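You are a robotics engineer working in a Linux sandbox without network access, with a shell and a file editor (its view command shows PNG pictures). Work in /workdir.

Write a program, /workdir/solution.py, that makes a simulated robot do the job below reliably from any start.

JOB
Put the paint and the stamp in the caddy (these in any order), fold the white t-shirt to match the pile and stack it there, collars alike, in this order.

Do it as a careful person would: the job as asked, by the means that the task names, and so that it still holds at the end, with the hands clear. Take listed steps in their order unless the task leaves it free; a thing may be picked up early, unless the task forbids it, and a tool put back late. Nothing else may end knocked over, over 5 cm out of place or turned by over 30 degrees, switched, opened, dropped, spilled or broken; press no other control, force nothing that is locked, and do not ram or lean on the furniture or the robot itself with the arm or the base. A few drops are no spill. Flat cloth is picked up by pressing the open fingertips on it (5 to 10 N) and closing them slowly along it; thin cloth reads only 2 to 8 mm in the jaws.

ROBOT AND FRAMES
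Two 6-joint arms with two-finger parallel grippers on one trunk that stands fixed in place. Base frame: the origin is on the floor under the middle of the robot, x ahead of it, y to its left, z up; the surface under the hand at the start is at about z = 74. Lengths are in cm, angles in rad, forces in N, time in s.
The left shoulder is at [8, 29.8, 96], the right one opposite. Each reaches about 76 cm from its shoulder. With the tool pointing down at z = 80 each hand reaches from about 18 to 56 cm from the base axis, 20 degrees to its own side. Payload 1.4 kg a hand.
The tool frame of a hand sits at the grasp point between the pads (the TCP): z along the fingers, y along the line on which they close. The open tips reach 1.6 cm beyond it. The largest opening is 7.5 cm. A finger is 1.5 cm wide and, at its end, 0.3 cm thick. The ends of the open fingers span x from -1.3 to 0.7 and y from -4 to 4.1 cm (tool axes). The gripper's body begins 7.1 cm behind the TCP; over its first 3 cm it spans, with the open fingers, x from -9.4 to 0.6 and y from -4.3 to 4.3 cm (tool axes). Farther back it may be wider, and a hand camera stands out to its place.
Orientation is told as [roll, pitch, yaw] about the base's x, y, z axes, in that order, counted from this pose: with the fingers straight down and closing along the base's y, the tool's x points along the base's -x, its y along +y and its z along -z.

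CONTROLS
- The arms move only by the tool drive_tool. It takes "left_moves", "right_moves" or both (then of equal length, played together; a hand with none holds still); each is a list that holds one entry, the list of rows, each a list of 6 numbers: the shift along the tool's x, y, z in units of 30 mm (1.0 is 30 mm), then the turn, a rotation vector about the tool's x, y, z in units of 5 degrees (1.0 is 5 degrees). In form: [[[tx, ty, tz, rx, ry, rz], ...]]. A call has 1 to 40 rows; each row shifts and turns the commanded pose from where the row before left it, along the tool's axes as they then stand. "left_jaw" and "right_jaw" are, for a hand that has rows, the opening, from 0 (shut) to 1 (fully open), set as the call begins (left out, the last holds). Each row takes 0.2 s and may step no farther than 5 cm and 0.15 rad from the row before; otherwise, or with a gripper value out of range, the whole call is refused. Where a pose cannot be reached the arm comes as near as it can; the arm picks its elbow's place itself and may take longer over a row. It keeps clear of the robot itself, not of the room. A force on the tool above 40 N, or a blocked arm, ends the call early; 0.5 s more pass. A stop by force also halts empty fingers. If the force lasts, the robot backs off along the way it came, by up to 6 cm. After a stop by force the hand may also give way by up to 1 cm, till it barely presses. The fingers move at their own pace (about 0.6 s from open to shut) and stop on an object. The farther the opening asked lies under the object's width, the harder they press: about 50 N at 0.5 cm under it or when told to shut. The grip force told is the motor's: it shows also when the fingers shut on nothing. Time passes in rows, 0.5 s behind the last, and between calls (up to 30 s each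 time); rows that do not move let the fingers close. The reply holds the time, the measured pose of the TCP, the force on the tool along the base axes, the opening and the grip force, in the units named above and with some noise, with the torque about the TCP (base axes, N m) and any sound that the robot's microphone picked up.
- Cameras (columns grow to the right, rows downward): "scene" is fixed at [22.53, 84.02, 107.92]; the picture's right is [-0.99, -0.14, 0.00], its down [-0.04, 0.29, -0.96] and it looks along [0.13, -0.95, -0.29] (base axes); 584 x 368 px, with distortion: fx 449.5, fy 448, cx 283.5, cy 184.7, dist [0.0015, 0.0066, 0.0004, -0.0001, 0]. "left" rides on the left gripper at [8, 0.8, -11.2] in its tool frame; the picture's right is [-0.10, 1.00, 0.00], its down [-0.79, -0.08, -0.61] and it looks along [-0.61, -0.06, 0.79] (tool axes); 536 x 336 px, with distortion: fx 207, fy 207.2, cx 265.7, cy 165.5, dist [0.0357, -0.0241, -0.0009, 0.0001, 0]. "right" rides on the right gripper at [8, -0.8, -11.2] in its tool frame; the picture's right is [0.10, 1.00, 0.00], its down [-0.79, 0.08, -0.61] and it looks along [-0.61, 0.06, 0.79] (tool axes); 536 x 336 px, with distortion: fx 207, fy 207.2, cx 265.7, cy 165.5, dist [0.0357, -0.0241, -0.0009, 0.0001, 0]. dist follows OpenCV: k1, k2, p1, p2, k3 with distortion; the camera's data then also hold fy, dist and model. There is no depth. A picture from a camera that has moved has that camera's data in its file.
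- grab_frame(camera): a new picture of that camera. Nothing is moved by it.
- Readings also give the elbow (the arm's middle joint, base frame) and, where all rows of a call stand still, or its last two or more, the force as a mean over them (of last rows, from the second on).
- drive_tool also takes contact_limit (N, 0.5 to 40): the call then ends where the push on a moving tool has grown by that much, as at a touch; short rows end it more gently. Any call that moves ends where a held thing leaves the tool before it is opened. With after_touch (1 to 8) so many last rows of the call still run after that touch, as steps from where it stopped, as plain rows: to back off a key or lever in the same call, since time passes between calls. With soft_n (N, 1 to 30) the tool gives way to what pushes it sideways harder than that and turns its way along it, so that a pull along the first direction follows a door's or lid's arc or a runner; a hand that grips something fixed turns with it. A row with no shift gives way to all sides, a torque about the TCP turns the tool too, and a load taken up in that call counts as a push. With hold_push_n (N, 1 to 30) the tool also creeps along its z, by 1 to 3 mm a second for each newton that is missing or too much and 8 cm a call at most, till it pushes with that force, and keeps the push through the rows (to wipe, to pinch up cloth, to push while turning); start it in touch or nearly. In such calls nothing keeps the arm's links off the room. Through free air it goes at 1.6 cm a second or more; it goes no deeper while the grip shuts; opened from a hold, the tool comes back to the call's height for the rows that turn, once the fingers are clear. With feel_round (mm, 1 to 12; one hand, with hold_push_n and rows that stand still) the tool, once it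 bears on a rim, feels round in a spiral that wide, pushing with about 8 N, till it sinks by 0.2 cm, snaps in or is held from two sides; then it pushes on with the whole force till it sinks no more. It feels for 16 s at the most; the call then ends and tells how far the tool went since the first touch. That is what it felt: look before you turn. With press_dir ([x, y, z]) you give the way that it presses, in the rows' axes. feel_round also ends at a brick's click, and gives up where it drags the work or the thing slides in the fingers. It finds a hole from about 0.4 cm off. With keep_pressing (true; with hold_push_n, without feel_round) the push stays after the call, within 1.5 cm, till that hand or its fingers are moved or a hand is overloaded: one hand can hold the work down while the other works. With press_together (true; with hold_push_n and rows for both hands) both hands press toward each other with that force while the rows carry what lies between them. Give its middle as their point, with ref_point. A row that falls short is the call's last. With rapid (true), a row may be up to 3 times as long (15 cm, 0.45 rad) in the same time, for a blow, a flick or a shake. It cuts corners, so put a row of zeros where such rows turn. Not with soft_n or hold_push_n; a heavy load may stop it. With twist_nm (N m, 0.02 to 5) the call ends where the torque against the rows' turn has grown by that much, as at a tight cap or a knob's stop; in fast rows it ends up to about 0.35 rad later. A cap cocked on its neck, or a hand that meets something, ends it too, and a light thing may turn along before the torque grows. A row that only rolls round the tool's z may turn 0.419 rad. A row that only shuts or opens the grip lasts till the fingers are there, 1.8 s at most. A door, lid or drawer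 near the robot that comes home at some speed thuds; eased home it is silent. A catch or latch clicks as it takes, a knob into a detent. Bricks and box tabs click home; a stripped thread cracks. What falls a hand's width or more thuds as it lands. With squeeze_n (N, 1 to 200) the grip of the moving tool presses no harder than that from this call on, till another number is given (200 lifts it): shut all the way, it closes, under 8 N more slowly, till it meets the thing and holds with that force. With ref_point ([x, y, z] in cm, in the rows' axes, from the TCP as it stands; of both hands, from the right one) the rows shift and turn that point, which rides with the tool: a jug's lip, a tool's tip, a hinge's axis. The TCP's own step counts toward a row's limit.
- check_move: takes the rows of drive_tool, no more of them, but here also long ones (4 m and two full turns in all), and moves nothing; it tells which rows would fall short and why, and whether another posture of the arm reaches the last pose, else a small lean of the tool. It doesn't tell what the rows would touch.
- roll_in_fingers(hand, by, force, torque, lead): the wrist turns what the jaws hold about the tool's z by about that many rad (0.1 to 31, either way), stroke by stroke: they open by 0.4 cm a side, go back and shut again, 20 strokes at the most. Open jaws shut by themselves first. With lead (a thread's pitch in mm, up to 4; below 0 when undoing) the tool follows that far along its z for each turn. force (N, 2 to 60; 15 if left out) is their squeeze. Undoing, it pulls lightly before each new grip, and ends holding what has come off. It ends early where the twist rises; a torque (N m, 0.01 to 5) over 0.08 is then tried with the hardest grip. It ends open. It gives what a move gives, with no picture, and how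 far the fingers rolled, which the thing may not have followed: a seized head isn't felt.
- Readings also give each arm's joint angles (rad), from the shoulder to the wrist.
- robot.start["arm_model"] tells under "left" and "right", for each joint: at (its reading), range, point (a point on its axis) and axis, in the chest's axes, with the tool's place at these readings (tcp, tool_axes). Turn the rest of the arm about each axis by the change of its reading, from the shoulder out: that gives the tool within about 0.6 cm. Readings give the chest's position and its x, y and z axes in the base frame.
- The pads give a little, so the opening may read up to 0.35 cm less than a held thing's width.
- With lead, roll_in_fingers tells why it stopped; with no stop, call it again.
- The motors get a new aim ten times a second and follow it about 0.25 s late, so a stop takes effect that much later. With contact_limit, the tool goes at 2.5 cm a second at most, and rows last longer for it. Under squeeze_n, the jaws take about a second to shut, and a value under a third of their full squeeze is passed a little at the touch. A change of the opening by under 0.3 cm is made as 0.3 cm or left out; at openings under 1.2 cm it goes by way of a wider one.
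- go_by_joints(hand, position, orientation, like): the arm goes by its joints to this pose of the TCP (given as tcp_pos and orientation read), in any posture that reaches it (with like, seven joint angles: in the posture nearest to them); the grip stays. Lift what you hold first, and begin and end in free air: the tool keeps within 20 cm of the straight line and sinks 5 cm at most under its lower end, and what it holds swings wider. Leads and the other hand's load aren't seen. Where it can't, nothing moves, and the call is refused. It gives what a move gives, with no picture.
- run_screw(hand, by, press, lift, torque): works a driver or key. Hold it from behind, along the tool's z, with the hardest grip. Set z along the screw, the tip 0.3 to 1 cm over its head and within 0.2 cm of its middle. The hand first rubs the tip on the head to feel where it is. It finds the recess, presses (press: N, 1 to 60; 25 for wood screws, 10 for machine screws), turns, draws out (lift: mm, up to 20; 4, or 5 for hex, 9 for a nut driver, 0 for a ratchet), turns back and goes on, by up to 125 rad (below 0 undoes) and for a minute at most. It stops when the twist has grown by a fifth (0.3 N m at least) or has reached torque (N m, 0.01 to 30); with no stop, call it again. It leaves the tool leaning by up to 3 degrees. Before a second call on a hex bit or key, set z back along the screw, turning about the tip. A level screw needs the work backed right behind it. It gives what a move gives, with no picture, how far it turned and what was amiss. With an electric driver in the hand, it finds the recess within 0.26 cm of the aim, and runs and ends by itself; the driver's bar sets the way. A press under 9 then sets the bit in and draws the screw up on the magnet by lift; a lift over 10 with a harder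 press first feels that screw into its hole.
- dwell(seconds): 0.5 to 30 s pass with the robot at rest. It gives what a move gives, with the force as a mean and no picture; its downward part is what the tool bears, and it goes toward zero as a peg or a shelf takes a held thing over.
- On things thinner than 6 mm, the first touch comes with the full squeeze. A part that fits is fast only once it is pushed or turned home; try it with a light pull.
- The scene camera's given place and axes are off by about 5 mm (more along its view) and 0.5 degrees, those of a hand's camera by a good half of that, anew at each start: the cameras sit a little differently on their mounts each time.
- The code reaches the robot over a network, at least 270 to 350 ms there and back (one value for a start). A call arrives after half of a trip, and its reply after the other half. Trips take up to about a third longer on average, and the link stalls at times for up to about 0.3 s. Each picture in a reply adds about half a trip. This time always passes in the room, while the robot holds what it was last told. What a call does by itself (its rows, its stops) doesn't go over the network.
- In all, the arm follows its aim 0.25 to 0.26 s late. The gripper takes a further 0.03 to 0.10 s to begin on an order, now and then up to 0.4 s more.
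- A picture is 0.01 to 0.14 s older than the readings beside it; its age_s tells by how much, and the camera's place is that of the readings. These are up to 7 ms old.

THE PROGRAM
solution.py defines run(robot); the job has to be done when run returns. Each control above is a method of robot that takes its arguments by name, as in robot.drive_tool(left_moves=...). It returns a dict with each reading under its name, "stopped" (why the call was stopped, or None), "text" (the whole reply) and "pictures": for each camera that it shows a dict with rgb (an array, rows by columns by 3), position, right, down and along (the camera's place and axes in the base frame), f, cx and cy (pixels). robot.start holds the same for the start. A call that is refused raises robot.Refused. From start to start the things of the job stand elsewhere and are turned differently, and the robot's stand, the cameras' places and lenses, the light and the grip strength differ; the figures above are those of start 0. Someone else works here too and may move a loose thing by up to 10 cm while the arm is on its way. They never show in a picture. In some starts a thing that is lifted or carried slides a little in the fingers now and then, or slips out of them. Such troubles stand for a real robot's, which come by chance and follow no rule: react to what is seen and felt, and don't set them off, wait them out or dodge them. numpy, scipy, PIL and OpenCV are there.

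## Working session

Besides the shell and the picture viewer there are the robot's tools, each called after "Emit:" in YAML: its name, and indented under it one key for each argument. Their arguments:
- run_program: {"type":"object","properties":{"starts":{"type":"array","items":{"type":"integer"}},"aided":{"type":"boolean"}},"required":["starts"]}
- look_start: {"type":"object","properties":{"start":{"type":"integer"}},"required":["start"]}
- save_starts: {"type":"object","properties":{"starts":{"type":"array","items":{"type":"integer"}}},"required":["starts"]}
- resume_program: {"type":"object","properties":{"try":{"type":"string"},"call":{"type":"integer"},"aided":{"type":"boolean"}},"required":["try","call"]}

Start 0 reads:
t: 0.0
left_tcp_pos: [34.34, 27.61, 97.2]
left_orientation: [0.002, -0.002, 0.0]
left_force: [0.8, 0.7, 0.2]
left_ft_torque: [-0.01, 0.01, 0.0]
left_opening: 7.5
left_gripper_force: 0.0
left_joint angles: [0.073, 0.213, 0.0, 1.621, 1.306, 1.573, 0.073]
left_elbow: [13.49, 29.4, 121.8]
right_tcp_pos: [30.41, -38.52, 96.91]
right_orientation: [-0.01, 0.005, -0.004]
right_force: [0.6, -0.6, -0.6]
right_ft_torque: [-0.01, 0.02, 0.02]
right_opening: 7.5
right_gripper_force: 0.1
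right_joint angles: [-0.283, 0.11, 0.0, 1.754, 1.279, 1.581, -0.279]
right_elbow: [10.7, -31.4, 122.21]
chest position: [-0.01, 0.0, 95.99]
chest axes: [[1.0, 0.0, 0.0], [0.0, 1.0, 0.0], [0.0, 0.0, 1.0]]
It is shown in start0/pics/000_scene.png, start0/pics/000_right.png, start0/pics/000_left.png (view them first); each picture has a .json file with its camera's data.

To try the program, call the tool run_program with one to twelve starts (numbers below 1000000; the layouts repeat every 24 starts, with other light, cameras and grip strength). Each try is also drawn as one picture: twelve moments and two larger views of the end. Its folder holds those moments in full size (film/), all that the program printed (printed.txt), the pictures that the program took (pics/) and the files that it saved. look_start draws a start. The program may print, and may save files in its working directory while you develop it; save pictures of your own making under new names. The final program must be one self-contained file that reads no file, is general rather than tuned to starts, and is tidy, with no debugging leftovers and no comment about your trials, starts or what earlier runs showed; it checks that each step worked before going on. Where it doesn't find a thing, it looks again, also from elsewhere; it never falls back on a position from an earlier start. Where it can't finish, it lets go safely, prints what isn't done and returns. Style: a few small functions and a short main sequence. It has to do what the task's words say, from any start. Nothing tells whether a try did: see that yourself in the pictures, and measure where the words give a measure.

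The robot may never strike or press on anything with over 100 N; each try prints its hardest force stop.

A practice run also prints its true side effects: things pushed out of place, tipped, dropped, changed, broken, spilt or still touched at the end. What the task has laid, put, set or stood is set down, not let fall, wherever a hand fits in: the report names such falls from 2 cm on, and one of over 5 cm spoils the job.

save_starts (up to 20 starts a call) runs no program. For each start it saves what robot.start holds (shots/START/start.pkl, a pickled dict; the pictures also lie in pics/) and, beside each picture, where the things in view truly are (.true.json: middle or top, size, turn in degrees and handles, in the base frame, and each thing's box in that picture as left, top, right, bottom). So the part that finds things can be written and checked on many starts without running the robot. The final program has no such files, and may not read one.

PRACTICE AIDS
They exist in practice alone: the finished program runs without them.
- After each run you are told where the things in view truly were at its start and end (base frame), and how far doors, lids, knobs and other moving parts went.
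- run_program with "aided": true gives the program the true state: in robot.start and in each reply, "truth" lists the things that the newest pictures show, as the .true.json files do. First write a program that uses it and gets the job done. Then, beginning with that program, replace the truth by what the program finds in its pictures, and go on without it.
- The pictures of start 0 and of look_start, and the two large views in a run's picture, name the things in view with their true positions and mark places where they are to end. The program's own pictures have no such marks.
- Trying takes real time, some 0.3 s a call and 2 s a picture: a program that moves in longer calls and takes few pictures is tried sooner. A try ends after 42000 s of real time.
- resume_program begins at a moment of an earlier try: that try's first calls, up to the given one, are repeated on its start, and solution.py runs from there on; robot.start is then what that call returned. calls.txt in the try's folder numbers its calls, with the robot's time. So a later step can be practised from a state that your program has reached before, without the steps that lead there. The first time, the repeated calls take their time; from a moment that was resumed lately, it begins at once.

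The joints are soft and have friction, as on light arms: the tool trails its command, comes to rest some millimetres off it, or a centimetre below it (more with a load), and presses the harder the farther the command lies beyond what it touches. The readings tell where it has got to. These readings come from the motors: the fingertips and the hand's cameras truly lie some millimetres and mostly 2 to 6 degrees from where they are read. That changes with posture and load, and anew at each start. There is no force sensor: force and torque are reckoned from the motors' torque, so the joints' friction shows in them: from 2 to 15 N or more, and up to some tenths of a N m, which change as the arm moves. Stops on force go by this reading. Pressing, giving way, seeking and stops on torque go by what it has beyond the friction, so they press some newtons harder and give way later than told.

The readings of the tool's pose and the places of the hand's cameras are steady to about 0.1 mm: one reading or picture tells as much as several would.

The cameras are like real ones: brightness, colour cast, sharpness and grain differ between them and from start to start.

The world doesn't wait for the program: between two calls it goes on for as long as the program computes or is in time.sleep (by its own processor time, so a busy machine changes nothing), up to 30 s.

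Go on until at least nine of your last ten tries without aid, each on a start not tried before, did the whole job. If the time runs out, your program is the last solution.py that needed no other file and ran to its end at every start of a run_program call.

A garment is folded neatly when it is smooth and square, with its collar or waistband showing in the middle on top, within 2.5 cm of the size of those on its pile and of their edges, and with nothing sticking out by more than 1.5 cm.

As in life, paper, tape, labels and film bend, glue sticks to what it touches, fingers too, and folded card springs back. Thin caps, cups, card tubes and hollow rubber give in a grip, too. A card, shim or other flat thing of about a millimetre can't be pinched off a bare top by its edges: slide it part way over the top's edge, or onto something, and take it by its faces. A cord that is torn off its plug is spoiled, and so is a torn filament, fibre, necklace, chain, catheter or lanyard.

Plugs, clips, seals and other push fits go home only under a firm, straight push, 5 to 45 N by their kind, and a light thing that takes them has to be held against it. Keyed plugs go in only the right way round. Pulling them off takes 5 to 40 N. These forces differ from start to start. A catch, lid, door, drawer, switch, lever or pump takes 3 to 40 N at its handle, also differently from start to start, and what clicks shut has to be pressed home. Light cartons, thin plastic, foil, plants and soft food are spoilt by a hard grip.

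```bash
cd /workdir; ls -laR . | head -50; cat start0/pics/*.json; nproc; free -g; python3 -V; python3 -c "import cv2, scipy, numpy; print(cv2.__version__, scipy.__version__, numpy.__version__)"; pip list 2>/dev/null
```

```text
.:
total 16
drwxr-xr-x  4 agent agent 4096 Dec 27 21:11 .
drwxr-xr-x 22 root  root  4096 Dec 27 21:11 ..
drwxr-xr-x  2 agent agent 4096 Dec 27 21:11 pics
drwxr-xr-x  3 agent agent 4096 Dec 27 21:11 start0

./pics:
total 8
drwxr-xr-x 2 agent agent 4096 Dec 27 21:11 .
drwxr-xr-x 4 agent agent 4096 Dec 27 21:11 ..

./start0:
total 12
drwxr-xr-x 3 agent agent 4096 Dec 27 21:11 .
drwxr-xr-x 4 agent agent 4096 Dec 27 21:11 ..
drwxr-xr-x 2 agent agent 4096 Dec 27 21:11 pics

./start0/pics:
total 764
drwxr-xr-x 2 agent agent   4096 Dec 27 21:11 .
drwxr-xr-x 3 agent agent   4096 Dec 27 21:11 ..
-rw-r--r-- 1 agent agent    274 Jan  1  1970 000_left.json
-rw-r--r-- 1 agent agent 231601 Jan  1  1970 000_left.png
-rw-r--r-- 1 agent agent    277 Jan  1  1970 000_right.json
-rw-r--r-- 1 agent agent 241454 Jan  1  1970 000_right.png
-rw-r--r-- 1 agent agent    272 Jan  1  1970 000_scene.json
-rw-r--r-- 1 agent agent 286216 Jan  1  1970 000_scene.png
{"position": [26.21, 28.37, 108.33], "right": [0.0974, 0.9952, 0.0029], "down": [0.785, -0.0787, 0.6144], "along": [0.6117, -0.0576, -0.789], "f": 207.0, "cx": 265.7, "cy": 165.5, "fy": 207.2, "dist": [0.0357, -0.0241, -0.0009, 0.0001, 0], "model": "radial", "age_s": 0.029}{"position": [22.52, -39.14, 108.14], "right": [-0.0944, 0.9955, -0.0092], "down": [0.7894, 0.0805, 0.6085], "along": [0.6065, 0.0503, -0.7935], "f": 207.0, "cx": 265.7, "cy": 165.5, "fy": 207.2, "dist": [0.0357, -0.0241, -0.0009, 0.0001, 0], "model": "radial", "age_s": 0.021}{"position": [22.53, 84.02, 107.92], "right": [-0.9901, -0.14, 0.0], "down":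 [-0.0407, 0.2878, -0.9568], "along": [0.134, -0.9474, -0.2906], "f": 449.5, "cx": 283.5, "cy": 184.7, "fy": 448.0, "dist": [0.0015, 0.0066, 0.0004, -0.0001, 0], "model": "radial", "age_s": 0.039}2
               total        used        free      shared  buff/cache   available
Mem:               3           0           3           0           0           3
Swap:              0           0           0
Python 3.13.15
4.12.0 1.16.1 2.3.5
```

View /workdir/start0/pics/000_scene.png

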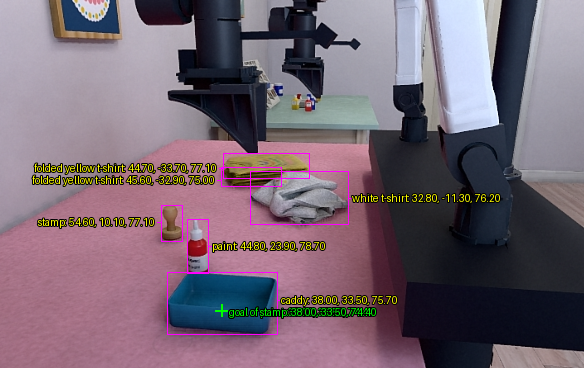

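View /workdir/start0/pics/000_left.png

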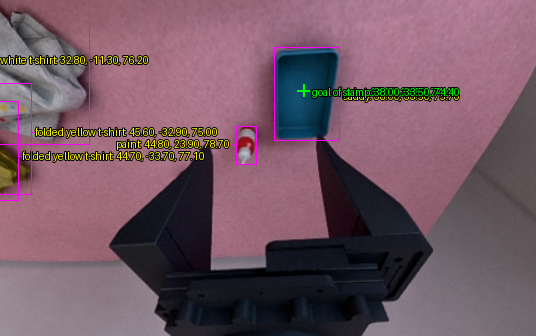

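View /workdir/start0/pics/000_right.png

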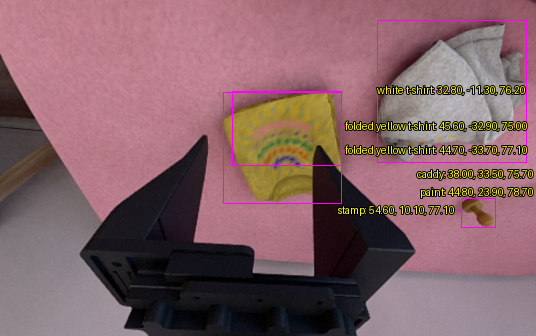

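Emit:
save_starts:
  starts: [0,1,2,3,4,5,6,7,8,9,10,11]

```text
shots/0: start.pkl, pics/000_scene.true.json, pics/000_right.true.json, pics/000_left.true.json
shots/1: start.pkl, pics/000_scene.true.json, pics/000_right.true.json, pics/000_left.true.json
shots/2: start.pkl, pics/000_scene.true.json, pics/000_right.true.json, pics/000_left.true.json
shots/3: start.pkl, pics/000_scene.true.json, pics/000_right.true.json, pics/000_left.true.json
shots/4: start.pkl, pics/000_scene.true.json, pics/000_right.true.json, pics/000_left.true.json
shots/5: start.pkl, pics/000_scene.true.json, pics/000_right.true.json, pics/000_left.true.json
shots/6: start.pkl, pics/000_scene.true.json, pics/000_right.true.json, pics/000_left.true.json
shots/7: start.pkl, pics/000_scene.true.json, pics/000_right.true.json, pics/000_left.true.json
shots/8: start.pkl, pics/000_scene.true.json, pics/000_right.true.json, pics/000_left.true.json
shots/9: start.pkl, pics/000_scene.true.json, pics/000_right.true.json, pics/000_left.true.json
shots/10: start.pkl, pics/000_scene.true.json, pics/000_right.true.json, pics/000_left.true.json
shots/11: start.pkl, pics/000_scene.true.json, pics/000_right.true.json, pics/000_left.true.json
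```

Emit:
look_start:
  start: 1

```text
t: 0.0
left_tcp_pos: [29.82, 14.94, 102.66]
left_orientation: [0.012, 0.01, -0.004]
left_force: [-0.4, 0.7, -0.3]
left_ft_torque: [0.0, 0.05, -0.02]
left_opening: 7.5
left_gripper_force: 0.1
left_joint angles: [0.494, 0.213, 0.0, 1.405, 1.538, 1.576, 0.49]
left_elbow: [12.7, 26.38, 121.8]
right_tcp_pos: [29.81, -15.03, 97.23]
right_orientation: [0.007, 0.0, 0.002]
right_force: [0.3, -0.8, 0.0]
right_ft_torque: [0.0, -0.01, 0.0]
right_opening: 7.5
right_gripper_force: 0.0
right_joint angles: [0.485, 0.176, 0.0, 1.663, 1.299, 1.566, 0.483]
right_elbow: [11.89, -26.9, 122.02]
chest position: [-0.0, 0.0, 96.0]
chest axes: [[1.0, 0.0004, 0.0], [-0.0004, 1.0, 0.0], [0.0, 0.0, 1.0]]
pictures: runs/002_start1/pics/000_scene.png, runs/002_start1/pics/000_right.png, runs/002_start1/pics/000_left.png
```

Emit:
save_starts:
  starts: [12,13,14,15,16,17,18,19,20,21,22,23]

```text
shots/12: start.pkl, pics/000_scene.true.json, pics/000_right.true.json, pics/000_left.true.json
shots/13: start.pkl, pics/000_scene.true.json, pics/000_right.true.json, pics/000_left.true.json
shots/14: start.pkl, pics/000_scene.true.json, pics/000_right.true.json, pics/000_left.true.json
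shots/15: start.pkl, pics/000_scene.true.json, pics/000_right.true.json, pics/000_left.true.json
shots/16: start.pkl, pics/000_scene.true.json, pics/000_right.true.json, pics/000_left.true.json
shots/17: start.pkl, pics/000_scene.true.json, pics/000_right.true.json, pics/000_left.true.json
shots/18: start.pkl, pics/000_scene.true.json, pics/000_right.true.json, pics/000_left.true.json
shots/19: start.pkl, pics/000_scene.true.json, pics/000_right.true.json, pics/000_left.true.json
shots/20: start.pkl, pics/000_scene.true.json, pics/000_right.true.json, pics/000_left.true.json
shots/21: start.pkl, pics/000_scene.true.json, pics/000_right.true.json, pics/000_left.true.json
shots/22: start.pkl, pics/000_scene.true.json, pics/000_right.true.json, pics/000_left.true.json
shots/23: start.pkl, pics/000_scene.true.json, pics/000_right.true.json, pics/000_left.true.json
```

```bash
cd /workdir; ls -R shots/0; cat shots/0/pics/000_scene.true.json; echo; python3 -c "
import pickle
d=pickle.load(open('shots/0/start.pkl','rb'))
for k,v in d.items():
    if k!='pictures': print(k, v)
for k,v in d['pictures'].items():
    print(k,{a:(b if a!='rgb' else b.shape) for a,b in v.items()})
"
```

```text
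shots/0:
pics
start.pkl

shots/0/pics:
000_left.json
000_left.png
000_left.true.json
000_right.json
000_right.png
000_right.true.json
000_scene.json
000_scene.png
000_scene.true.json
{"time_s": 0.0, "things": [{"name": "paint", "centre": [44.8, 23.9, 78.7], "size": [3.0, 3.0, 9.4], "yaw": 163.0, "tilt": 0, "foot_top_z": [74.0, 83.4], "box": [187, 219, 208, 273]}, {"name": "caddy", "top": [38.0, 33.5, 74.4], "size": [7.6, 12.0], "yaw": -90.0}, {"name": "stamp", "centre": [54.6, 10.1, 77.1], "size": [3.8, 3.8, 6.2], "yaw": -127.0, "tilt": 0, "foot_top_z": [74.0, 80.2], "box": [161, 205, 182, 241]}, {"name": "white t-shirt", "centre": [32.8, -11.3, 76.2], "corners": [[21.8, -9.5, 75.5], [30.2, -20.5, 75.7], [43.9, -11.6, 75.0], [31.2, 1.4, 74.5]], "top_z": 80.5, "own_corners": [[27.3, -12.0, 74.3], [33.4, -10.9, 74.2], [34.0, -18.2, 74.1], [32.2, 1.0, 74.2]], "lies_open": 0.22, "neck": [38.3, -9.4, 74.2], "box": [250, 171, 348, 224]}, {"name": "caddy", "centre": [38.0, 33.5, 75.7], "size": [8.5, 13.0, 3.5], "yaw": -90.0, "tilt": 0, "foot_top_z": [74.0, 77.5], "box": [167, 272, 277, 334]}, {"name": "folded yellow t-shirt", "centre": [44.7, -33.7, 77.1], "size": [18.9, 22.9, 2.1], "yaw": -68.0, "tilt": 0, "foot_top_z": [76.1, 78.2], "box": [223, 153, 309, 178]}, {"name": "folded yellow t-shirt", "centre": [45.6, -32.9, 75.0], "size": [18.9, 22.9, 2.1], "yaw": -71.0, "tilt": 0, "foot_top_z": [73.8, 76.2], "box": [221, 167, 281, 186]}]}
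stopped None
text t: 0.0
left_tcp_pos: [34.34, 27.61, 97.2]
left_orientation: [0.002, -0.002, 0.0]
left_force: [0.8, 0.7, 0.2]
left_ft_torque: [-0.01, 0.01, 0.0]
left_opening: 7.5
left_gripper_force: 0.0
left_joint angles: [0.073, 0.213, 0.0, 1.621, 1.306, 1.573, 0.073]
left_elbow: [13.49, 29.4, 121.8]
right_tcp_pos: [30.41, -38.52, 96.91]
right_orientation: [-0.01, 0.005, -0.004]
right_force: [0.6, -0.6, -0.6]
right_ft_torque: [-0.01, 0.02, 0.02]
right_opening: 7.5
right_gripper_force: 0.1
right_joint angles: [-0.283, 0.11, 0.0, 1.754, 1.279, 1.581, -0.279]
right_elbow: [10.7, -31.4, 122.21]
chest position: [-0.01, 0.0, 95.99]
chest axes: [[1.0, 0.0, 0.0], [0.0, 1.0, 0.0], [0.0, 0.0, 1.0]]
t 0.0
left_tcp_pos [34.34, 27.61, 97.2]
left_orientation [0.002, -0.002, 0.0]
left_force [0.8, 0.7, 0.2]
left_ft_torque [-0.01, 0.01, 0.0]
left_opening 7.5
left_gripper_force 0.0
left_joint angles [0.073, 0.213, 0.0, 1.621, 1.306, 1.573, 0.073]
left_elbow [13.49, 29.4, 121.8]
right_tcp_pos [30.41, -38.52, 96.91]
right_orientation [-0.01, 0.005, -0.004]
right_force [0.6, -0.6, -0.6]
right_ft_torque [-0.01, 0.02, 0.02]
right_opening 7.5
right_gripper_force 0.1
right_joint angles [-0.283, 0.11, 0.0, 1.754, 1.279, 1.581, -0.279]
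right_elbow [10.7, -31.4, 122.21]
chest position [-0.01, 0.0, 95.99]
chest axes [[1.0, 0.0, 0.0], [0.0, 1.0, 0.0], [0.0, 0.0, 1.0]]
arm_model {'left': {'at': [0.074, 0.21241, 0.0, 1.62089, 1.30638, 1.57324, 0.07383], 'range': [[-2.58309, 3.01942], [-1.53589, 2.05949], [0.0, 0.0], [0.03491, 3.05433], [-1.53589, 1.53589], [0.03491, 3.10669], [-2.05949, 2.05949]], 'point': [[6.0, 30.0, -4.09], [7.99, 29.85, 0.0], [7.99, 29.85, 0.0], [13.55, 29.44, 25.81], [38.69, 27.58, 25.24], [42.65, 27.29, 17.85], [38.72, 27.58, 14.31]], 'axis': [[0.0, 0.0, -1.0], [0.0739, 0.9973, 0.0], [0.0, 0.0, 0.0], [0.0739, 0.9973, 0.0], [0.0739, 0.9973, 0.0], [0.9973, -0.0739, 0.0019], [-0.0021, -0.0023, 1.0]], 'slides': [False, False, False, False, False, False, False], 'tcp': [34.34, 27.62, 1.2], 'tool_axes': [[-1.0, 0.0001, -0.0021], [0.0001, 1.0, 0.0023], [0.0021, 0.0023, -1.0]]}, 'right': {'at': [-0.28239, 0.10996, 0.0, 1.75336, 1.28002, 1.58162, -0.2796], 'range': [[-2.58309, 3.01942], [-1.53589, 2.05949], [0.0, 0.0], [0.03491, 3.05433], [-1.53589, 1.53589], [0.03491, 3.10669], [-2.05949, 2.05949]], 'point': [[6.0, -30.0, -4.09], [7.92, -30.55, 0.0], [7.92, -30.55, 0.0], [10.7, -31.36, 26.24], [34.9, -38.38, 24.92], [38.68, -39.48, 17.52], [34.87, -38.42, 13.99]], 'axis': [[0.0, 0.0, 1.0], [0.2787, 0.9604, 0.0], [0.0, 0.0, 0.0], [0.2787, 0.9604, 0.0], [0.2787, 0.9604, 0.0], [-0.9604, 0.2787, 0.0017], [-0.0046, -0.01, -0.9999]], 'slides': [False, False, False, False, False, False, False], 'tcp': [30.41, -38.53, 0.91], 'tool_axes': [[-1.0, 0.0028, 0.0046], [0.0028, 0.9999, -0.01], [-0.0046, -0.01, -0.9999]]}}
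scene {'position': array([ 22.53,  84.02, 107.92]), 'right': array([-0.9901, -0.14  ,  0.    ]), 'down': array([-0.0407,  0.2878, -0.9568]), 'along': array([ 0.134 , -0.9474, -0.2906]), 'f': 449.5, 'cx': 283.5, 'cy': 184.7, 'fy': 448.0, 'dist': array([ 0.0015,  0.0066,  0.0004, -0.0001,  0.    ]), 'model': 'radial', 'age_s': 0.039, 'rgb': (368, 584, 3)}
right {'position': array([ 22.52, -39.14, 108.14]), 'right': array([-0.0944,  0.9955, -0.0092]), 'down': array([0.7894, 0.0805, 0.6085]), 'along': array([ 0.6065,  0.0503, -0.7935]), 'f': 207.0, 'cx': 265.7, 'cy': 165.5, 'fy': 207.2, 'dist': array([ 0.0357, -0.0241, -0.0009,  0.0001,  0.    ]), 'model': 'radial', 'age_s': 0.021, 'rgb': (336, 536, 3)}
left {'position': array([ 26.21,  28.37, 108.33]), 'right': array([0.0974, 0.9952, 0.0029]), 'down': array([ 0.785 , -0.0787,  0.6144]), 'along': array([ 0.6117, -0.0576, -0.789 ]), 'f': 207.0, 'cx': 265.7, 'cy': 165.5, 'fy': 207.2, 'dist': array([ 0.0357, -0.0241, -0.0009,  0.0001,  0.    ]), 'model': 'radial', 'age_s': 0.029, 'rgb': (336, 536, 3)}
```

```bash
cd /workdir; mkdir -p dev; cat > dev/mont.py <<'E'
import pickle,cv2,numpy as np,json,glob
for g in range(6):
    rows=[]
    for s in range(g*4,g*4+4):
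        d=pickle.load(open(f'shots/{s}/start.pkl','rb'))
        r=[]
        for c in ['scene','left','right']:
            im=d['pictures'][c]['rgb']
            im=cv2.resize(im,(584,368)).copy()
            cv2.putText(im,f'{s} {c}',(5,20),0,0.6,(255,255,0),2)
            r.append(im)
        rows.append(np.hstack(r))
    cv2.imwrite(f'dev/m{g}.png',np.vstack(rows)[:,:,::-1])
for s in range(24):
    T={}
    for f in sorted(glob.glob(f'shots/{s}/pics/*.true.json')):
        for t in json.load(open(f))['things']:
            T[(t['name'],tuple(t.get('centre',[])))]=t
    d=pickle.load(open(f'shots/{s}/start.pkl','rb'))
    print('==',s,d['left_tcp_pos'],d['right_tcp_pos'],d['pictures']['scene']['position'],d['pictures']['scene']['rgb'].shape,d['pictures']['left']['rgb'].shape,d['pictures']['left']['f'])
    for k,t in T.items():
        print('   ',{a:b for a,b in t.items() if a not in('box','corners','own_corners','tilt')})
E
python3 dev/mont.py
```

```text
== 0 [34.34, 27.61, 97.2] [30.41, -38.52, 96.91] [ 22.53  84.02 107.92] (368, 584, 3) (336, 536, 3) 207.0
    {'name': 'paint', 'centre': [44.8, 23.9, 78.7], 'size': [3.0, 3.0, 9.4], 'yaw': 163.0, 'foot_top_z': [74.0, 83.4]}
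    {'name': 'caddy', 'top': [38.0, 33.5, 74.4], 'size': [7.6, 12.0], 'yaw': -90.0}
    {'name': 'stamp', 'centre': [54.6, 10.1, 77.1], 'size': [3.8, 3.8, 6.2], 'yaw': -127.0, 'foot_top_z': [74.0, 80.2]}
    {'name': 'white t-shirt', 'centre': [32.8, -11.3, 76.2], 'top_z': 80.5, 'lies_open': 0.22, 'neck': [38.3, -9.4, 74.2]}
    {'name': 'caddy', 'centre': [38.0, 33.5, 75.7], 'size': [8.5, 13.0, 3.5], 'yaw': -90.0, 'foot_top_z': [74.0, 77.5]}
    {'name': 'folded yellow t-shirt', 'centre': [44.7, -33.7, 77.1], 'size': [18.9, 22.9, 2.1], 'yaw': -68.0, 'foot_top_z': [76.1, 78.2]}
    {'name': 'folded yellow t-shirt', 'centre': [45.6, -32.9, 75.0], 'size': [18.9, 22.9, 2.1], 'yaw': -71.0, 'foot_top_z': [73.8, 76.2]}
== 1 [29.82, 14.94, 102.66] [29.81, -15.03, 97.23] [ 91.5   47.43 106.24] (368, 584, 3) (336, 536, 3) 207.0
    {'name': 'paint', 'centre': [33.7, 7.1, 78.7], 'size': [3.0, 3.0, 9.4], 'yaw': 104.0, 'foot_top_z': [74.0, 83.4]}
    {'name': 'caddy', 'top': [46.5, 12.5, 74.4], 'size': [7.6, 12.0], 'yaw': -142.0}
    {'name': 'stamp', 'centre': [40.6, -0.2, 77.1], 'size': [3.8, 3.8, 6.2], 'yaw': -137.0, 'foot_top_z': [74.0, 80.2]}
    {'name': 'white t-shirt', 'centre': [50.5, -17.7, 76.2], 'top_z': 80.5, 'lies_open': 0.22, 'neck': [55.0, -14.1, 74.2]}
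    {'name': 'caddy', 'centre': [46.5, 12.5, 75.7], 'size': [8.5, 13.0, 3.5], 'yaw': -142.0, 'foot_top_z': [74.0, 77.5]}
== 2 [32.17, 22.98, 102.0] [26.45, -6.91, 97.21] [ 34.18 -65.8  123.1 ] (368, 584, 3) (336, 536, 3) 207.0
    {'name': 'paint', 'centre': [37.5, 4.6, 78.7], 'size': [3.0, 3.0, 9.4], 'yaw': -96.0, 'foot_top_z': [74.0, 83.4]}
    {'name': 'caddy', 'top': [43.0, 23.5, 74.4], 'size': [7.6, 12.0], 'yaw': -90.0}
    {'name': 'stamp', 'centre': [45.0, 13.7, 77.1], 'size': [3.8, 3.8, 6.2], 'yaw': 136.0, 'foot_top_z': [74.0, 80.2]}
    {'name': 'white t-shirt', 'centre': [48.2, -16.4, 76.2], 'top_z': 80.5, 'lies_open': 0.22, 'neck': [53.2, -13.6, 74.2]}
    {'name': 'caddy', 'centre': [43.0, 23.5, 75.7], 'size': [8.5, 13.0, 3.5], 'yaw': -90.0, 'foot_top_z': [74.0, 77.5]}
== 3 [26.98, 0.95, 97.34] [27.67, -28.08, 97.21] [111.61 -12.03 110.26] (368, 584, 3) (336, 536, 3) 207.0
    {'name': 'paint', 'centre': [25.0, -18.2, 78.7], 'size': [3.0, 3.0, 9.4], 'yaw': 130.0, 'foot_top_z': [74.0, 83.4]}
    {'name': 'caddy', 'top': [61.2, -6.7, 74.4], 'size': [7.6, 12.0], 'yaw': -135.0}
    {'name': 'stamp', 'centre': [37.1, -11.1, 77.1], 'size': [3.8, 3.8, 6.2], 'yaw': -105.0, 'foot_top_z': [74.0, 80.2]}
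    {'name': 'white t-shirt', 'centre': [31.0, -41.6, 76.2], 'top_z': 80.5, 'lies_open': 0.22, 'neck': [36.4, -43.6, 74.2]}
    {'name': 'folded yellow t-shirt', 'centre': [5.5, -54.9, 77.1], 'size': [18.9, 22.9, 2.1], 'yaw': -158.0, 'foot_top_z': [76.1, 78.2]}
    {'name': 'folded yellow t-shirt', 'centre': [6.4, -55.2, 75.0], 'size': [18.9, 22.9, 2.1], 'yaw': -160.0, 'foot_top_z': [73.8, 76.2]}
    {'name': 'caddy', 'centre': [61.2, -6.7, 75.7], 'size': [8.5, 13.0, 3.5], 'yaw': -135.0, 'foot_top_z': [74.0, 77.5]}
== 4 [34.29, 19.62, 97.25] [29.66, -14.87, 102.72] [  9.88 -72.16 118.77] (368, 584, 3) (336, 536, 3) 207.0
    {'name': 'paint', 'centre': [43.5, 14.0, 78.7], 'size': [3.0, 3.0, 9.4], 'yaw': 117.0, 'foot_top_z': [74.0, 83.4]}
    {'name': 'caddy', 'top': [56.0, 10.3, 74.4], 'size': [7.6, 12.0], 'yaw': -37.0}
    {'name': 'stamp', 'centre': [25.8, 8.7, 77.1], 'size': [3.8, 3.8, 6.2], 'yaw': -156.0, 'foot_top_z': [74.0, 80.2]}
    {'name': 'white t-shirt', 'centre': [46.7, -10.8, 76.2], 'top_z': 80.5, 'lies_open': 0.22, 'neck': [51.2, -7.3, 74.2]}
    {'name': 'caddy', 'centre': [56.0, 10.3, 75.7], 'size': [8.5, 13.0, 3.5], 'yaw': -37.0, 'foot_top_z': [74.0, 77.5]}
    {'name': 'folded yellow t-shirt', 'centre': [53.0, -40.6, 77.1], 'size': [18.9, 22.9, 2.1], 'yaw': -56.0, 'foot_top_z': [76.1, 78.2]}
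    {'name': 'folded yellow t-shirt', 'centre': [53.5, -40.1, 75.0], 'size': [18.9, 22.9, 2.1], 'yaw': -59.0, 'foot_top_z': [73.8, 76.2]}
== 5 [31.31, 36.03, 96.86] [28.48, -27.23, 103.39] [120.76   8.09 113.4 ] (368, 584, 3) (336, 536, 3) 207.0
    {'name': 'paint', 'centre': [58.7, -29.8, 78.7], 'size': [3.0, 3.0, 9.4], 'yaw': -118.0, 'foot_top_z': [74.0, 83.4]}
    {'name': 'caddy', 'top': [50.7, -20.2, 74.4], 'size': [7.6, 12.0], 'yaw': -131.0}
    {'name': 'stamp', 'centre': [48.9, -4.6, 77.1], 'size': [3.8, 3.8, 6.2], 'yaw': 37.0, 'foot_top_z': [74.0, 80.2]}
    {'name': 'white t-shirt', 'centre': [28.9, -30.5, 76.2], 'top_z': 80.5, 'lies_open': 0.22, 'neck': [34.7, -30.5, 74.2]}
    {'name': 'caddy', 'centre': [50.7, -20.2, 75.7], 'size': [8.5, 13.0, 3.5], 'yaw': -131.0, 'foot_top_z': [74.0, 77.5]}
    {'name': 'folded yellow t-shirt', 'centre': [6.5, -51.1, 77.1], 'size': [18.9, 22.9, 2.1], 'yaw': -128.0, 'foot_top_z': [76.1, 78.2]}
    {'name': 'folded yellow t-shirt', 'centre': [8.0, -51.3, 75.0], 'size': [18.9, 22.9, 2.1], 'yaw': -131.0, 'foot_top_z': [73.8, 76.2]}
== 6 [29.97, 14.43, 101.0] [31.89, -9.68, 97.19] [ 46.72  71.27 119.65] (368, 584, 3) (336, 536, 3) 207.0
    {'name': 'paint', 'centre': [34.8, 4.7, 78.7], 'size': [3.0, 3.0, 9.4], 'yaw': -72.0, 'foot_top_z': [74.0, 83.4]}
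    {'name': 'caddy', 'top': [31.2, 16.9, 74.4], 'size': [7.6, 12.0], 'yaw': 125.0}
    {'name': 'stamp', 'centre': [48.7, -0.9, 77.1], 'size': [3.8, 3.8, 6.2], 'yaw': 130.0, 'foot_top_z': [74.0, 80.2]}
    {'name': 'white t-shirt', 'centre': [45.6, -20.8, 76.2], 'top_z': 80.5, 'lies_open': 0.22, 'neck': [50.2, -17.3, 74.2]}
    {'name': 'caddy', 'centre': [31.2, 16.9, 75.7], 'size': [8.5, 13.0, 3.5], 'yaw': 125.0, 'foot_top_z': [74.0, 77.5]}
== 7 [27.13, -1.89, 97.29] [27.8, -35.54, 97.18] [113.4    6.3  107.09] (368, 584, 3) (336, 536, 3) 207.0
    {'name': 'paint', 'centre': [33.0, -22.5, 78.7], 'size': [3.0, 3.0, 9.4], 'yaw': -42.0, 'foot_top_z': [74.0, 83.4]}
    {'name': 'caddy', 'top': [65.9, -27.4, 74.4], 'size': [7.6, 12.0], 'yaw': -28.0}
    {'name': 'stamp', 'centre': [49.2, -17.6, 77.1], 'size': [3.8, 3.8, 6.2], 'yaw': -179.0, 'foot_top_z': [74.0, 80.2]}
    {'name': 'white t-shirt', 'centre': [34.8, -37.2, 76.2], 'top_z': 80.5, 'lies_open': 0.22, 'neck': [40.5, -36.6, 74.2]}
    {'name': 'folded yellow t-shirt', 'centre': [18.8, -47.7, 77.1], 'size': [18.9, 22.9, 2.1], 'yaw': -149.0, 'foot_top_z': [76.1, 78.2]}
    {'name': 'folded yellow t-shirt', 'centre': [19.4, -48.4, 75.0], 'size': [18.9, 22.9, 2.1], 'yaw': -152.0, 'foot_top_z': [73.8, 76.2]}
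    {'name': 'caddy', 'centre': [65.9, -27.4, 75.7], 'size': [8.5, 13.0, 3.5], 'yaw': -28.0, 'foot_top_z': [74.0, 77.5]}
== 8 [30.52, 13.28, 97.26] [26.19, -7.89, 99.44] [ 23.35  76.52 113.46] (368, 584, 3) (336, 536, 3) 207.0
    {'name': 'paint', 'centre': [40.7, 6.8, 78.7], 'size': [3.0, 3.0, 9.4], 'yaw': -5.0, 'foot_top_z': [74.0, 83.4]}
    {'name': 'caddy', 'top': [50.6, 13.9, 74.4], 'size': [7.6, 12.0], 'yaw': 15.0}
    {'name': 'stamp', 'centre': [26.0, 11.7, 77.1], 'size': [3.8, 3.8, 6.2], 'yaw': 132.0, 'foot_top_z': [74.0, 80.2]}
    {'name': 'white t-shirt', 'centre': [30.0, -13.8, 76.2], 'top_z': 80.5, 'lies_open': 0.22, 'neck': [35.4, -11.7, 74.2]}
    {'name': 'caddy', 'centre': [50.6, 13.9, 75.7], 'size': [8.5, 13.0, 3.5], 'yaw': 15.0, 'foot_top_z': [74.0, 77.5]}
== 9 [29.9, 14.47, 97.23] [31.16, -11.69, 97.2] [ 12.54 -65.51 122.96] (368, 584, 3) (336, 536, 3) 207.0
    {'name': 'paint', 'centre': [34.3, 15.9, 78.7], 'size': [3.0, 3.0, 9.4], 'yaw': 113.0, 'foot_top_z': [74.0, 83.4]}
    {'name': 'caddy', 'top': [54.1, 13.0, 74.4], 'size': [7.6, 12.0], 'yaw': 154.0}
    {'name': 'stamp', 'centre': [36.1, 0.7, 77.1], 'size': [3.8, 3.8, 6.2], 'yaw': -131.0, 'foot_top_z': [74.0, 80.2]}
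    {'name': 'white t-shirt', 'centre': [42.2, -17.9, 76.2], 'top_z': 80.5, 'lies_open': 0.22, 'neck': [47.7, -16.4, 74.2]}
    {'name': 'caddy', 'centre': [54.1, 13.0, 75.7], 'size': [8.5, 13.0, 3.5], 'yaw': 154.0, 'foot_top_z': [74.0, 77.5]}
== 10 [25.6, 46.55, 101.47] [31.51, -10.71, 97.21] [ 70.46 -60.25 114.27] (368, 584, 3) (336, 536, 3) 207.0
    {'name': 'paint', 'centre': [46.1, 4.1, 78.7], 'size': [3.0, 3.0, 9.4], 'yaw': 53.0, 'foot_top_z': [74.0, 83.4]}
    {'name': 'caddy', 'top': [54.2, 16.9, 74.4], 'size': [7.6, 12.0], 'yaw': -146.0}
    {'name': 'stamp', 'centre': [34.5, 0.4, 77.1], 'size': [3.8, 3.8, 6.2], 'yaw': -133.0, 'foot_top_z': [74.0, 80.2]}
    {'name': 'white t-shirt', 'centre': [43.8, -21.8, 76.2], 'top_z': 80.5, 'lies_open': 0.22, 'neck': [49.3, -20.2, 74.2]}
    {'name': 'folded yellow t-shirt', 'centre': [34.2, -44.9, 77.1], 'size': [18.9, 22.9, 2.1], 'yaw': -83.0, 'foot_top_z': [76.1, 78.2]}
    {'name': 'folded yellow t-shirt', 'centre': [35.3, -43.9, 75.0], 'size': [18.9, 22.9, 2.1], 'yaw': -85.0, 'foot_top_z': [73.8, 76.2]}
    {'name': 'caddy', 'centre': [54.2, 16.9, 75.7], 'size': [8.5, 13.0, 3.5], 'yaw': -146.0, 'foot_top_z': [74.0, 77.5]}
== 11 [34.53, 19.16, 97.23] [25.48, -9.49, 101.19] [ 17.58  71.67 116.52] (368, 584, 3) (336, 536, 3) 207.0
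    {'name': 'paint', 'centre': [28.7, 8.6, 78.7], 'size': [3.0, 3.0, 9.4], 'yaw': -77.0, 'foot_top_z': [74.0, 83.4]}
    {'name': 'caddy', 'top': [38.0, 18.5, 74.4], 'size': [7.6, 12.0], 'yaw': -90.0}
    {'name': 'stamp', 'centre': [38.3, 2.8, 77.1], 'size': [3.8, 3.8, 6.2], 'yaw': 128.0, 'foot_top_z': [74.0, 80.2]}
    {'name': 'white t-shirt', 'centre': [40.3, -19.6, 76.2], 'top_z': 80.5, 'lies_open': 0.22, 'neck': [44.4, -15.5, 74.2]}
    {'name': 'caddy', 'centre': [38.0, 18.5, 75.7], 'size': [8.5, 13.0, 3.5], 'yaw': -90.0, 'foot_top_z': [74.0, 77.5]}
== 12 [29.35, 26.43, 97.19] [30.7, -37.58, 96.84] [ 79.98  78.   116.57] (368, 584, 3) (336, 536, 3) 207.0
    {'name': 'paint', 'centre': [65.0, 15.7, 78.7], 'size': [3.0, 3.0, 9.4], 'yaw': -5.0, 'foot_top_z': [74.0, 83.4]}
    {'name': 'caddy', 'top': [43.0, 38.5, 74.4], 'size': [7.6, 12.0], 'yaw': -90.0}
    {'name': 'stamp', 'centre': [36.9, 18.7, 77.1], 'size': [3.8, 3.8, 6.2], 'yaw': -9.0, 'foot_top_z': [74.0, 80.2]}
    {'name': 'white t-shirt', 'centre': [44.1, -4.0, 76.2], 'top_z': 80.5, 'lies_open': 0.22, 'neck': [48.3, 0.0, 74.2]}
    {'name': 'folded yellow t-shirt', 'centre': [38.3, -27.7, 77.1], 'size': [18.9, 22.9, 2.1], 'yaw': -110.0, 'foot_top_z': [76.1, 78.2]}
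    {'name': 'folded yellow t-shirt', 'centre': [39.3, -27.4, 75.0], 'size': [18.9, 22.9, 2.1], 'yaw': -113.0, 'foot_top_z': [73.8, 76.2]}
    {'name': 'caddy', 'centre': [43.0, 38.5, 75.7], 'size': [8.5, 13.0, 3.5], 'yaw': -90.0, 'foot_top_z': [74.0, 77.5]}
== 13 [33.71, 20.34, 97.2] [30.68, -13.11, 100.37] [  3.13  75.79 110.82] (368, 584, 3) (336, 536, 3) 207.0
    {'name': 'paint', 'centre': [22.7, 13.7, 78.7], 'size': [3.0, 3.0, 9.4], 'yaw': 69.0, 'foot_top_z': [74.0, 83.4]}
    {'name': 'caddy', 'top': [47.7, 16.4, 74.4], 'size': [7.6, 12.0], 'yaw': -70.0}
    {'name': 'stamp', 'centre': [34.7, 4.0, 77.1], 'size': [3.8, 3.8, 6.2], 'yaw': 150.0, 'foot_top_z': [74.0, 80.2]}
    {'name': 'white t-shirt', 'centre': [30.4, -13.1, 76.2], 'top_z': 80.5, 'lies_open': 0.22, 'neck': [35.9, -11.5, 74.2]}
    {'name': 'caddy', 'centre': [47.7, 16.4, 75.7], 'size': [8.5, 13.0, 3.5], 'yaw': -70.0, 'foot_top_z': [74.0, 77.5]}
== 14 [32.39, 22.7, 97.19] [26.65, -7.12, 102.15] [ -5.48  71.6  124.59] (368, 584, 3) (336, 536, 3) 207.0
    {'name': 'paint', 'centre': [50.2, 8.3, 78.7], 'size': [3.0, 3.0, 9.4], 'yaw': 102.0, 'foot_top_z': [74.0, 83.4]}
    {'name': 'caddy', 'top': [47.5, 24.8, 74.4], 'size': [7.6, 12.0], 'yaw': 100.0}
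    {'name': 'stamp', 'centre': [25.5, 17.0, 77.1], 'size': [3.8, 3.8, 6.2], 'yaw': -102.0, 'foot_top_z': [74.0, 80.2]}
    {'name': 'white t-shirt', 'centre': [35.5, -8.0, 76.2], 'top_z': 80.5, 'lies_open': 0.22, 'neck': [40.7, -5.5, 74.2]}
    {'name': 'caddy', 'centre': [47.5, 24.8, 75.7], 'size': [8.5, 13.0, 3.5], 'yaw': 100.0, 'foot_top_z': [74.0, 77.5]}
== 15 [34.53, 19.27, 97.2] [26.69, -5.85, 97.2] [ 14.2  -67.36 110.41] (368, 584, 3) (336, 536, 3) 207.0
    {'name': 'paint', 'centre': [37.4, 14.3, 78.7], 'size': [3.0, 3.0, 9.4], 'yaw': -74.0, 'foot_top_z': [74.0, 83.4]}
    {'name': 'caddy', 'top': [48.8, 20.9, 74.4], 'size': [7.6, 12.0], 'yaw': -167.0}
    {'name': 'stamp', 'centre': [27.7, 6.9, 77.1], 'size': [3.8, 3.8, 6.2], 'yaw': 59.0, 'foot_top_z': [74.0, 80.2]}
    {'name': 'white t-shirt', 'centre': [44.1, -11.9, 76.2], 'top_z': 80.5, 'lies_open': 0.22, 'neck': [49.5, -9.8, 74.2]}
    {'name': 'caddy', 'centre': [48.8, 20.9, 75.7], 'size': [8.5, 13.0, 3.5], 'yaw': -167.0, 'foot_top_z': [74.0, 77.5]}
== 16 [29.17, 26.49, 103.35] [27.01, -1.81, 97.22] [ 65.82 -49.18 119.64] (368, 584, 3) (336, 536, 3) 207.0
    {'name': 'paint', 'centre': [31.9, 19.3, 78.7], 'size': [3.0, 3.0, 9.4], 'yaw': -107.0, 'foot_top_z': [74.0, 83.4]}
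    {'name': 'caddy', 'top': [38.0, 33.5, 74.4], 'size': [7.6, 12.0], 'yaw': -90.0}
    {'name': 'stamp', 'centre': [30.8, 11.3, 77.1], 'size': [3.8, 3.8, 6.2], 'yaw': -14.0, 'foot_top_z': [74.0, 80.2]}
    {'name': 'white t-shirt', 'centre': [39.5, -12.1, 76.2], 'top_z': 80.5, 'lies_open': 0.22, 'neck': [43.5, -7.9, 74.2]}
    {'name': 'caddy', 'centre': [38.0, 33.5, 75.7], 'size': [8.5, 13.0, 3.5], 'yaw': -90.0, 'foot_top_z': [74.0, 77.5]}
== 17 [30.09, 14.55, 97.28] [31.43, -10.86, 97.23] [ 43.1   72.71 107.11] (368, 584, 3) (336, 536, 3) 207.0
    {'name': 'paint', 'centre': [26.2, 1.0, 78.7], 'size': [3.0, 3.0, 9.4], 'yaw': 172.0, 'foot_top_z': [74.0, 83.4]}
    {'name': 'caddy', 'top': [23.8, 14.6, 74.4], 'size': [7.6, 12.0], 'yaw': -68.0}
    {'name': 'stamp', 'centre': [41.1, 1.3, 77.1], 'size': [3.8, 3.8, 6.2], 'yaw': 92.0, 'foot_top_z': [74.0, 80.2]}
    {'name': 'white t-shirt', 'centre': [41.1, -14.0, 76.2], 'top_z': 80.5, 'lies_open': 0.22, 'neck': [46.2, -11.3, 74.2]}
    {'name': 'caddy', 'centre': [23.8, 14.6, 75.7], 'size': [8.5, 13.0, 3.5], 'yaw': -68.0, 'foot_top_z': [74.0, 77.5]}
    {'name': 'folded yellow t-shirt', 'centre': [46.3, -43.4, 77.1], 'size': [18.9, 22.9, 2.1], 'yaw': -60.0, 'foot_top_z': [76.1, 78.2]}
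    {'name': 'folded yellow t-shirt', 'centre': [46.9, -42.9, 75.0], 'size': [18.9, 22.9, 2.1], 'yaw': -62.0, 'foot_top_z': [73.8, 76.2]}
== 18 [27.48, 28.2, 97.14] [27.38, -0.46, 97.3] [ 59.54 -89.49 114.57] (368, 584, 3) (336, 536, 3) 207.0
    {'name': 'paint', 'centre': [23.2, 18.1, 78.7], 'size': [3.0, 3.0, 9.4], 'yaw': 2.0, 'foot_top_z': [74.0, 83.4]}
    {'name': 'caddy', 'top': [41.9, 23.6, 74.4], 'size': [7.6, 12.0], 'yaw': -175.0}
    {'name': 'stamp', 'centre': [27.4, 25.4, 77.1], 'size': [3.8, 3.8, 6.2], 'yaw': -175.0, 'foot_top_z': [74.0, 80.2]}
    {'name': 'white t-shirt', 'centre': [37.0, -1.7, 76.2], 'top_z': 80.5, 'lies_open': 0.22, 'neck': [41.5, 1.9, 74.2]}
    {'name': 'caddy', 'centre': [41.9, 23.6, 75.7], 'size': [8.5, 13.0, 3.5], 'yaw': -175.0, 'foot_top_z': [74.0, 77.5]}
    {'name': 'folded yellow t-shirt', 'centre': [46.9, -21.7, 77.1], 'size': [18.9, 22.9, 2.1], 'yaw': -106.0, 'foot_top_z': [76.1, 78.2]}
    {'name': 'folded yellow t-shirt', 'centre': [47.8, -21.6, 75.0], 'size': [18.9, 22.9, 2.1], 'yaw': -109.0, 'foot_top_z': [73.8, 76.2]}
== 19 [16.66, 53.72, 99.54] [27.28, 1.75, 97.18] [ 59.11  92.38 111.42] (368, 584, 3) (336, 536, 3) 207.0
    {'name': 'paint', 'centre': [34.2, 38.6, 78.7], 'size': [3.0, 3.0, 9.4], 'yaw': -176.0, 'foot_top_z': [74.0, 83.4]}
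    {'name': 'caddy', 'top': [43.9, 32.5, 74.4], 'size': [7.6, 12.0], 'yaw': 24.0}
    {'name': 'stamp', 'centre': [29.2, 11.8, 77.1], 'size': [3.8, 3.8, 6.2], 'yaw': 91.0, 'foot_top_z': [74.0, 80.2]}
    {'name': 'white t-shirt', 'centre': [50.4, 3.7, 76.2], 'top_z': 80.5, 'lies_open': 0.22, 'neck': [53.7, 8.3, 74.2]}
    {'name': 'folded yellow t-shirt', 'centre': [47.0, -21.1, 77.1], 'size': [18.9, 22.9, 2.1], 'yaw': -73.0, 'foot_top_z': [76.1, 78.2]}
    {'name': 'folded yellow t-shirt', 'centre': [47.9, -20.0, 75.0], 'size': [18.9, 22.9, 2.1], 'yaw': -75.0, 'foot_top_z': [73.8, 76.2]}
    {'name': 'caddy', 'centre': [43.9, 32.5, 75.7], 'size': [8.5, 13.0, 3.5], 'yaw': 24.0, 'foot_top_z': [74.0, 77.5]}
== 20 [31.35, 28.69, 97.2] [27.26, 1.5, 97.15] [ 48.6  -61.38 104.38] (368, 584, 3) (336, 536, 3) 207.0
    {'name': 'paint', 'centre': [54.1, 24.9, 78.7], 'size': [3.0, 3.0, 9.4], 'yaw': -90.0, 'foot_top_z': [74.0, 83.4]}
    {'name': 'caddy', 'top': [32.6, 29.1, 74.4], 'size': [7.6, 12.0], 'yaw': 80.0}
    {'name': 'stamp', 'centre': [29.6, 18.5, 77.1], 'size': [3.8, 3.8, 6.2], 'yaw': -141.0, 'foot_top_z': [74.0, 80.2]}
    {'name': 'white t-shirt', 'centre': [43.7, -2.8, 76.2], 'top_z': 80.5, 'lies_open': 0.22, 'neck': [48.5, 0.5, 74.2]}
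    {'name': 'caddy', 'centre': [32.6, 29.1, 75.7], 'size': [8.5, 13.0, 3.5], 'yaw': 80.0, 'foot_top_z': [74.0, 77.5]}
    {'name': 'folded yellow t-shirt', 'centre': [28.5, -36.3, 77.1], 'size': [18.9, 22.9, 2.1], 'yaw': -85.0, 'foot_top_z': [76.1, 78.2]}
    {'name': 'folded yellow t-shirt', 'centre': [29.7, -35.5, 75.0], 'size': [18.9, 22.9, 2.1], 'yaw': -88.0, 'foot_top_z': [73.8, 76.2]}
== 21 [31.59, 34.74, 96.99] [26.26, -29.43, 97.19] [ 98.9   50.48 107.24] (368, 584, 3) (336, 536, 3) 207.0
    {'name': 'paint', 'centre': [31.0, -26.2, 78.7], 'size': [3.0, 3.0, 9.4], 'yaw': -114.0, 'foot_top_z': [74.0, 83.4]}
    {'name': 'caddy', 'top': [59.3, -25.6, 74.4], 'size': [7.6, 12.0], 'yaw': -36.0}
    {'name': 'stamp', 'centre': [44.4, -7.5, 77.1], 'size': [3.8, 3.8, 6.2], 'yaw': -173.0, 'foot_top_z': [74.0, 80.2]}
    {'name': 'white t-shirt', 'centre': [29.5, -40.7, 76.2], 'top_z': 80.5, 'lies_open': 0.22, 'neck': [35.3, -41.3, 74.2]}
    {'name': 'caddy', 'centre': [59.3, -25.6, 75.7], 'size': [8.5, 13.0, 3.5], 'yaw': -36.0, 'foot_top_z': [74.0, 77.5]}
    {'name': 'folded yellow t-shirt', 'centre': [9.7, -64.1, 77.1], 'size': [18.9, 22.9, 2.1], 'yaw': -127.0, 'foot_top_z': [76.1, 78.2]}
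    {'name': 'folded yellow t-shirt', 'centre': [11.3, -64.2, 75.0], 'size': [18.9, 22.9, 2.1], 'yaw': -130.0, 'foot_top_z': [73.8, 76.2]}
== 22 [26.91, -3.91, 97.35] [33.72, -35.09, 97.23] [128.53   7.94 134.71] (368, 584, 3) (336, 536, 3) 207.0
    {'name': 'paint', 'centre': [53.1, -24.9, 78.7], 'size': [3.0, 3.0, 9.4], 'yaw': 130.0, 'foot_top_z': [74.0, 83.4]}
    {'name': 'caddy', 'top': [42.4, -6.9, 74.4], 'size': [7.6, 12.0], 'yaw': 48.0}
    {'name': 'stamp', 'centre': [46.7, -27.4, 77.1], 'size': [3.8, 3.8, 6.2], 'yaw': 51.0, 'foot_top_z': [74.0, 80.2]}
    {'name': 'white t-shirt', 'centre': [32.2, -40.0, 76.2], 'top_z': 80.5, 'lies_open': 0.22, 'neck': [37.8, -41.3, 74.2]}
    {'name': 'caddy', 'centre': [42.4, -6.9, 75.7], 'size': [8.5, 13.0, 3.5], 'yaw': 48.0, 'foot_top_z': [74.0, 77.5]}
    {'name': 'folded yellow t-shirt', 'centre': [15.1, -57.6, 77.1], 'size': [18.9, 22.9, 2.1], 'yaw': -129.0, 'foot_top_z': [76.1, 78.2]}
    {'name': 'folded yellow t-shirt', 'centre': [16.6, -57.8, 75.0], 'size': [18.9, 22.9, 2.1], 'yaw': -131.0, 'foot_top_z': [73.8, 76.2]}
== 23 [25.93, 8.58, 99.19] [31.42, -11.44, 97.24] [ 86.95  52.21 113.29] (368, 584, 3) (336, 536, 3) 207.0
    {'name': 'paint', 'centre': [47.7, -1.7, 78.7], 'size': [3.0, 3.0, 9.4], 'yaw': 142.0, 'foot_top_z': [74.0, 83.4]}
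    {'name': 'caddy', 'top': [54.0, 14.2, 74.4], 'size': [7.6, 12.0], 'yaw': 153.0}
    {'name': 'stamp', 'centre': [37.8, 6.0, 77.1], 'size': [3.8, 3.8, 6.2], 'yaw': -68.0, 'foot_top_z': [74.0, 80.2]}
    {'name': 'white t-shirt', 'centre': [43.8, -21.5, 76.2], 'top_z': 80.5, 'lies_open': 0.22, 'neck': [47.5, -17.1, 74.2]}
    {'name': 'caddy', 'centre': [54.0, 14.2, 75.7], 'size': [8.5, 13.0, 3.5], 'yaw': 153.0, 'foot_top_z': [74.0, 77.5]}
    {'name': 'folded yellow t-shirt', 'centre': [44.5, -45.3, 77.1], 'size': [18.9, 22.9, 2.1], 'yaw': -92.0, 'foot_top_z': [76.1, 78.2]}
    {'name': 'folded yellow t-shirt', 'centre': [45.5, -45.2, 75.0], 'size': [18.9, 22.9, 2.1], 'yaw': -95.0, 'foot_top_z': [73.8, 76.2]}
```

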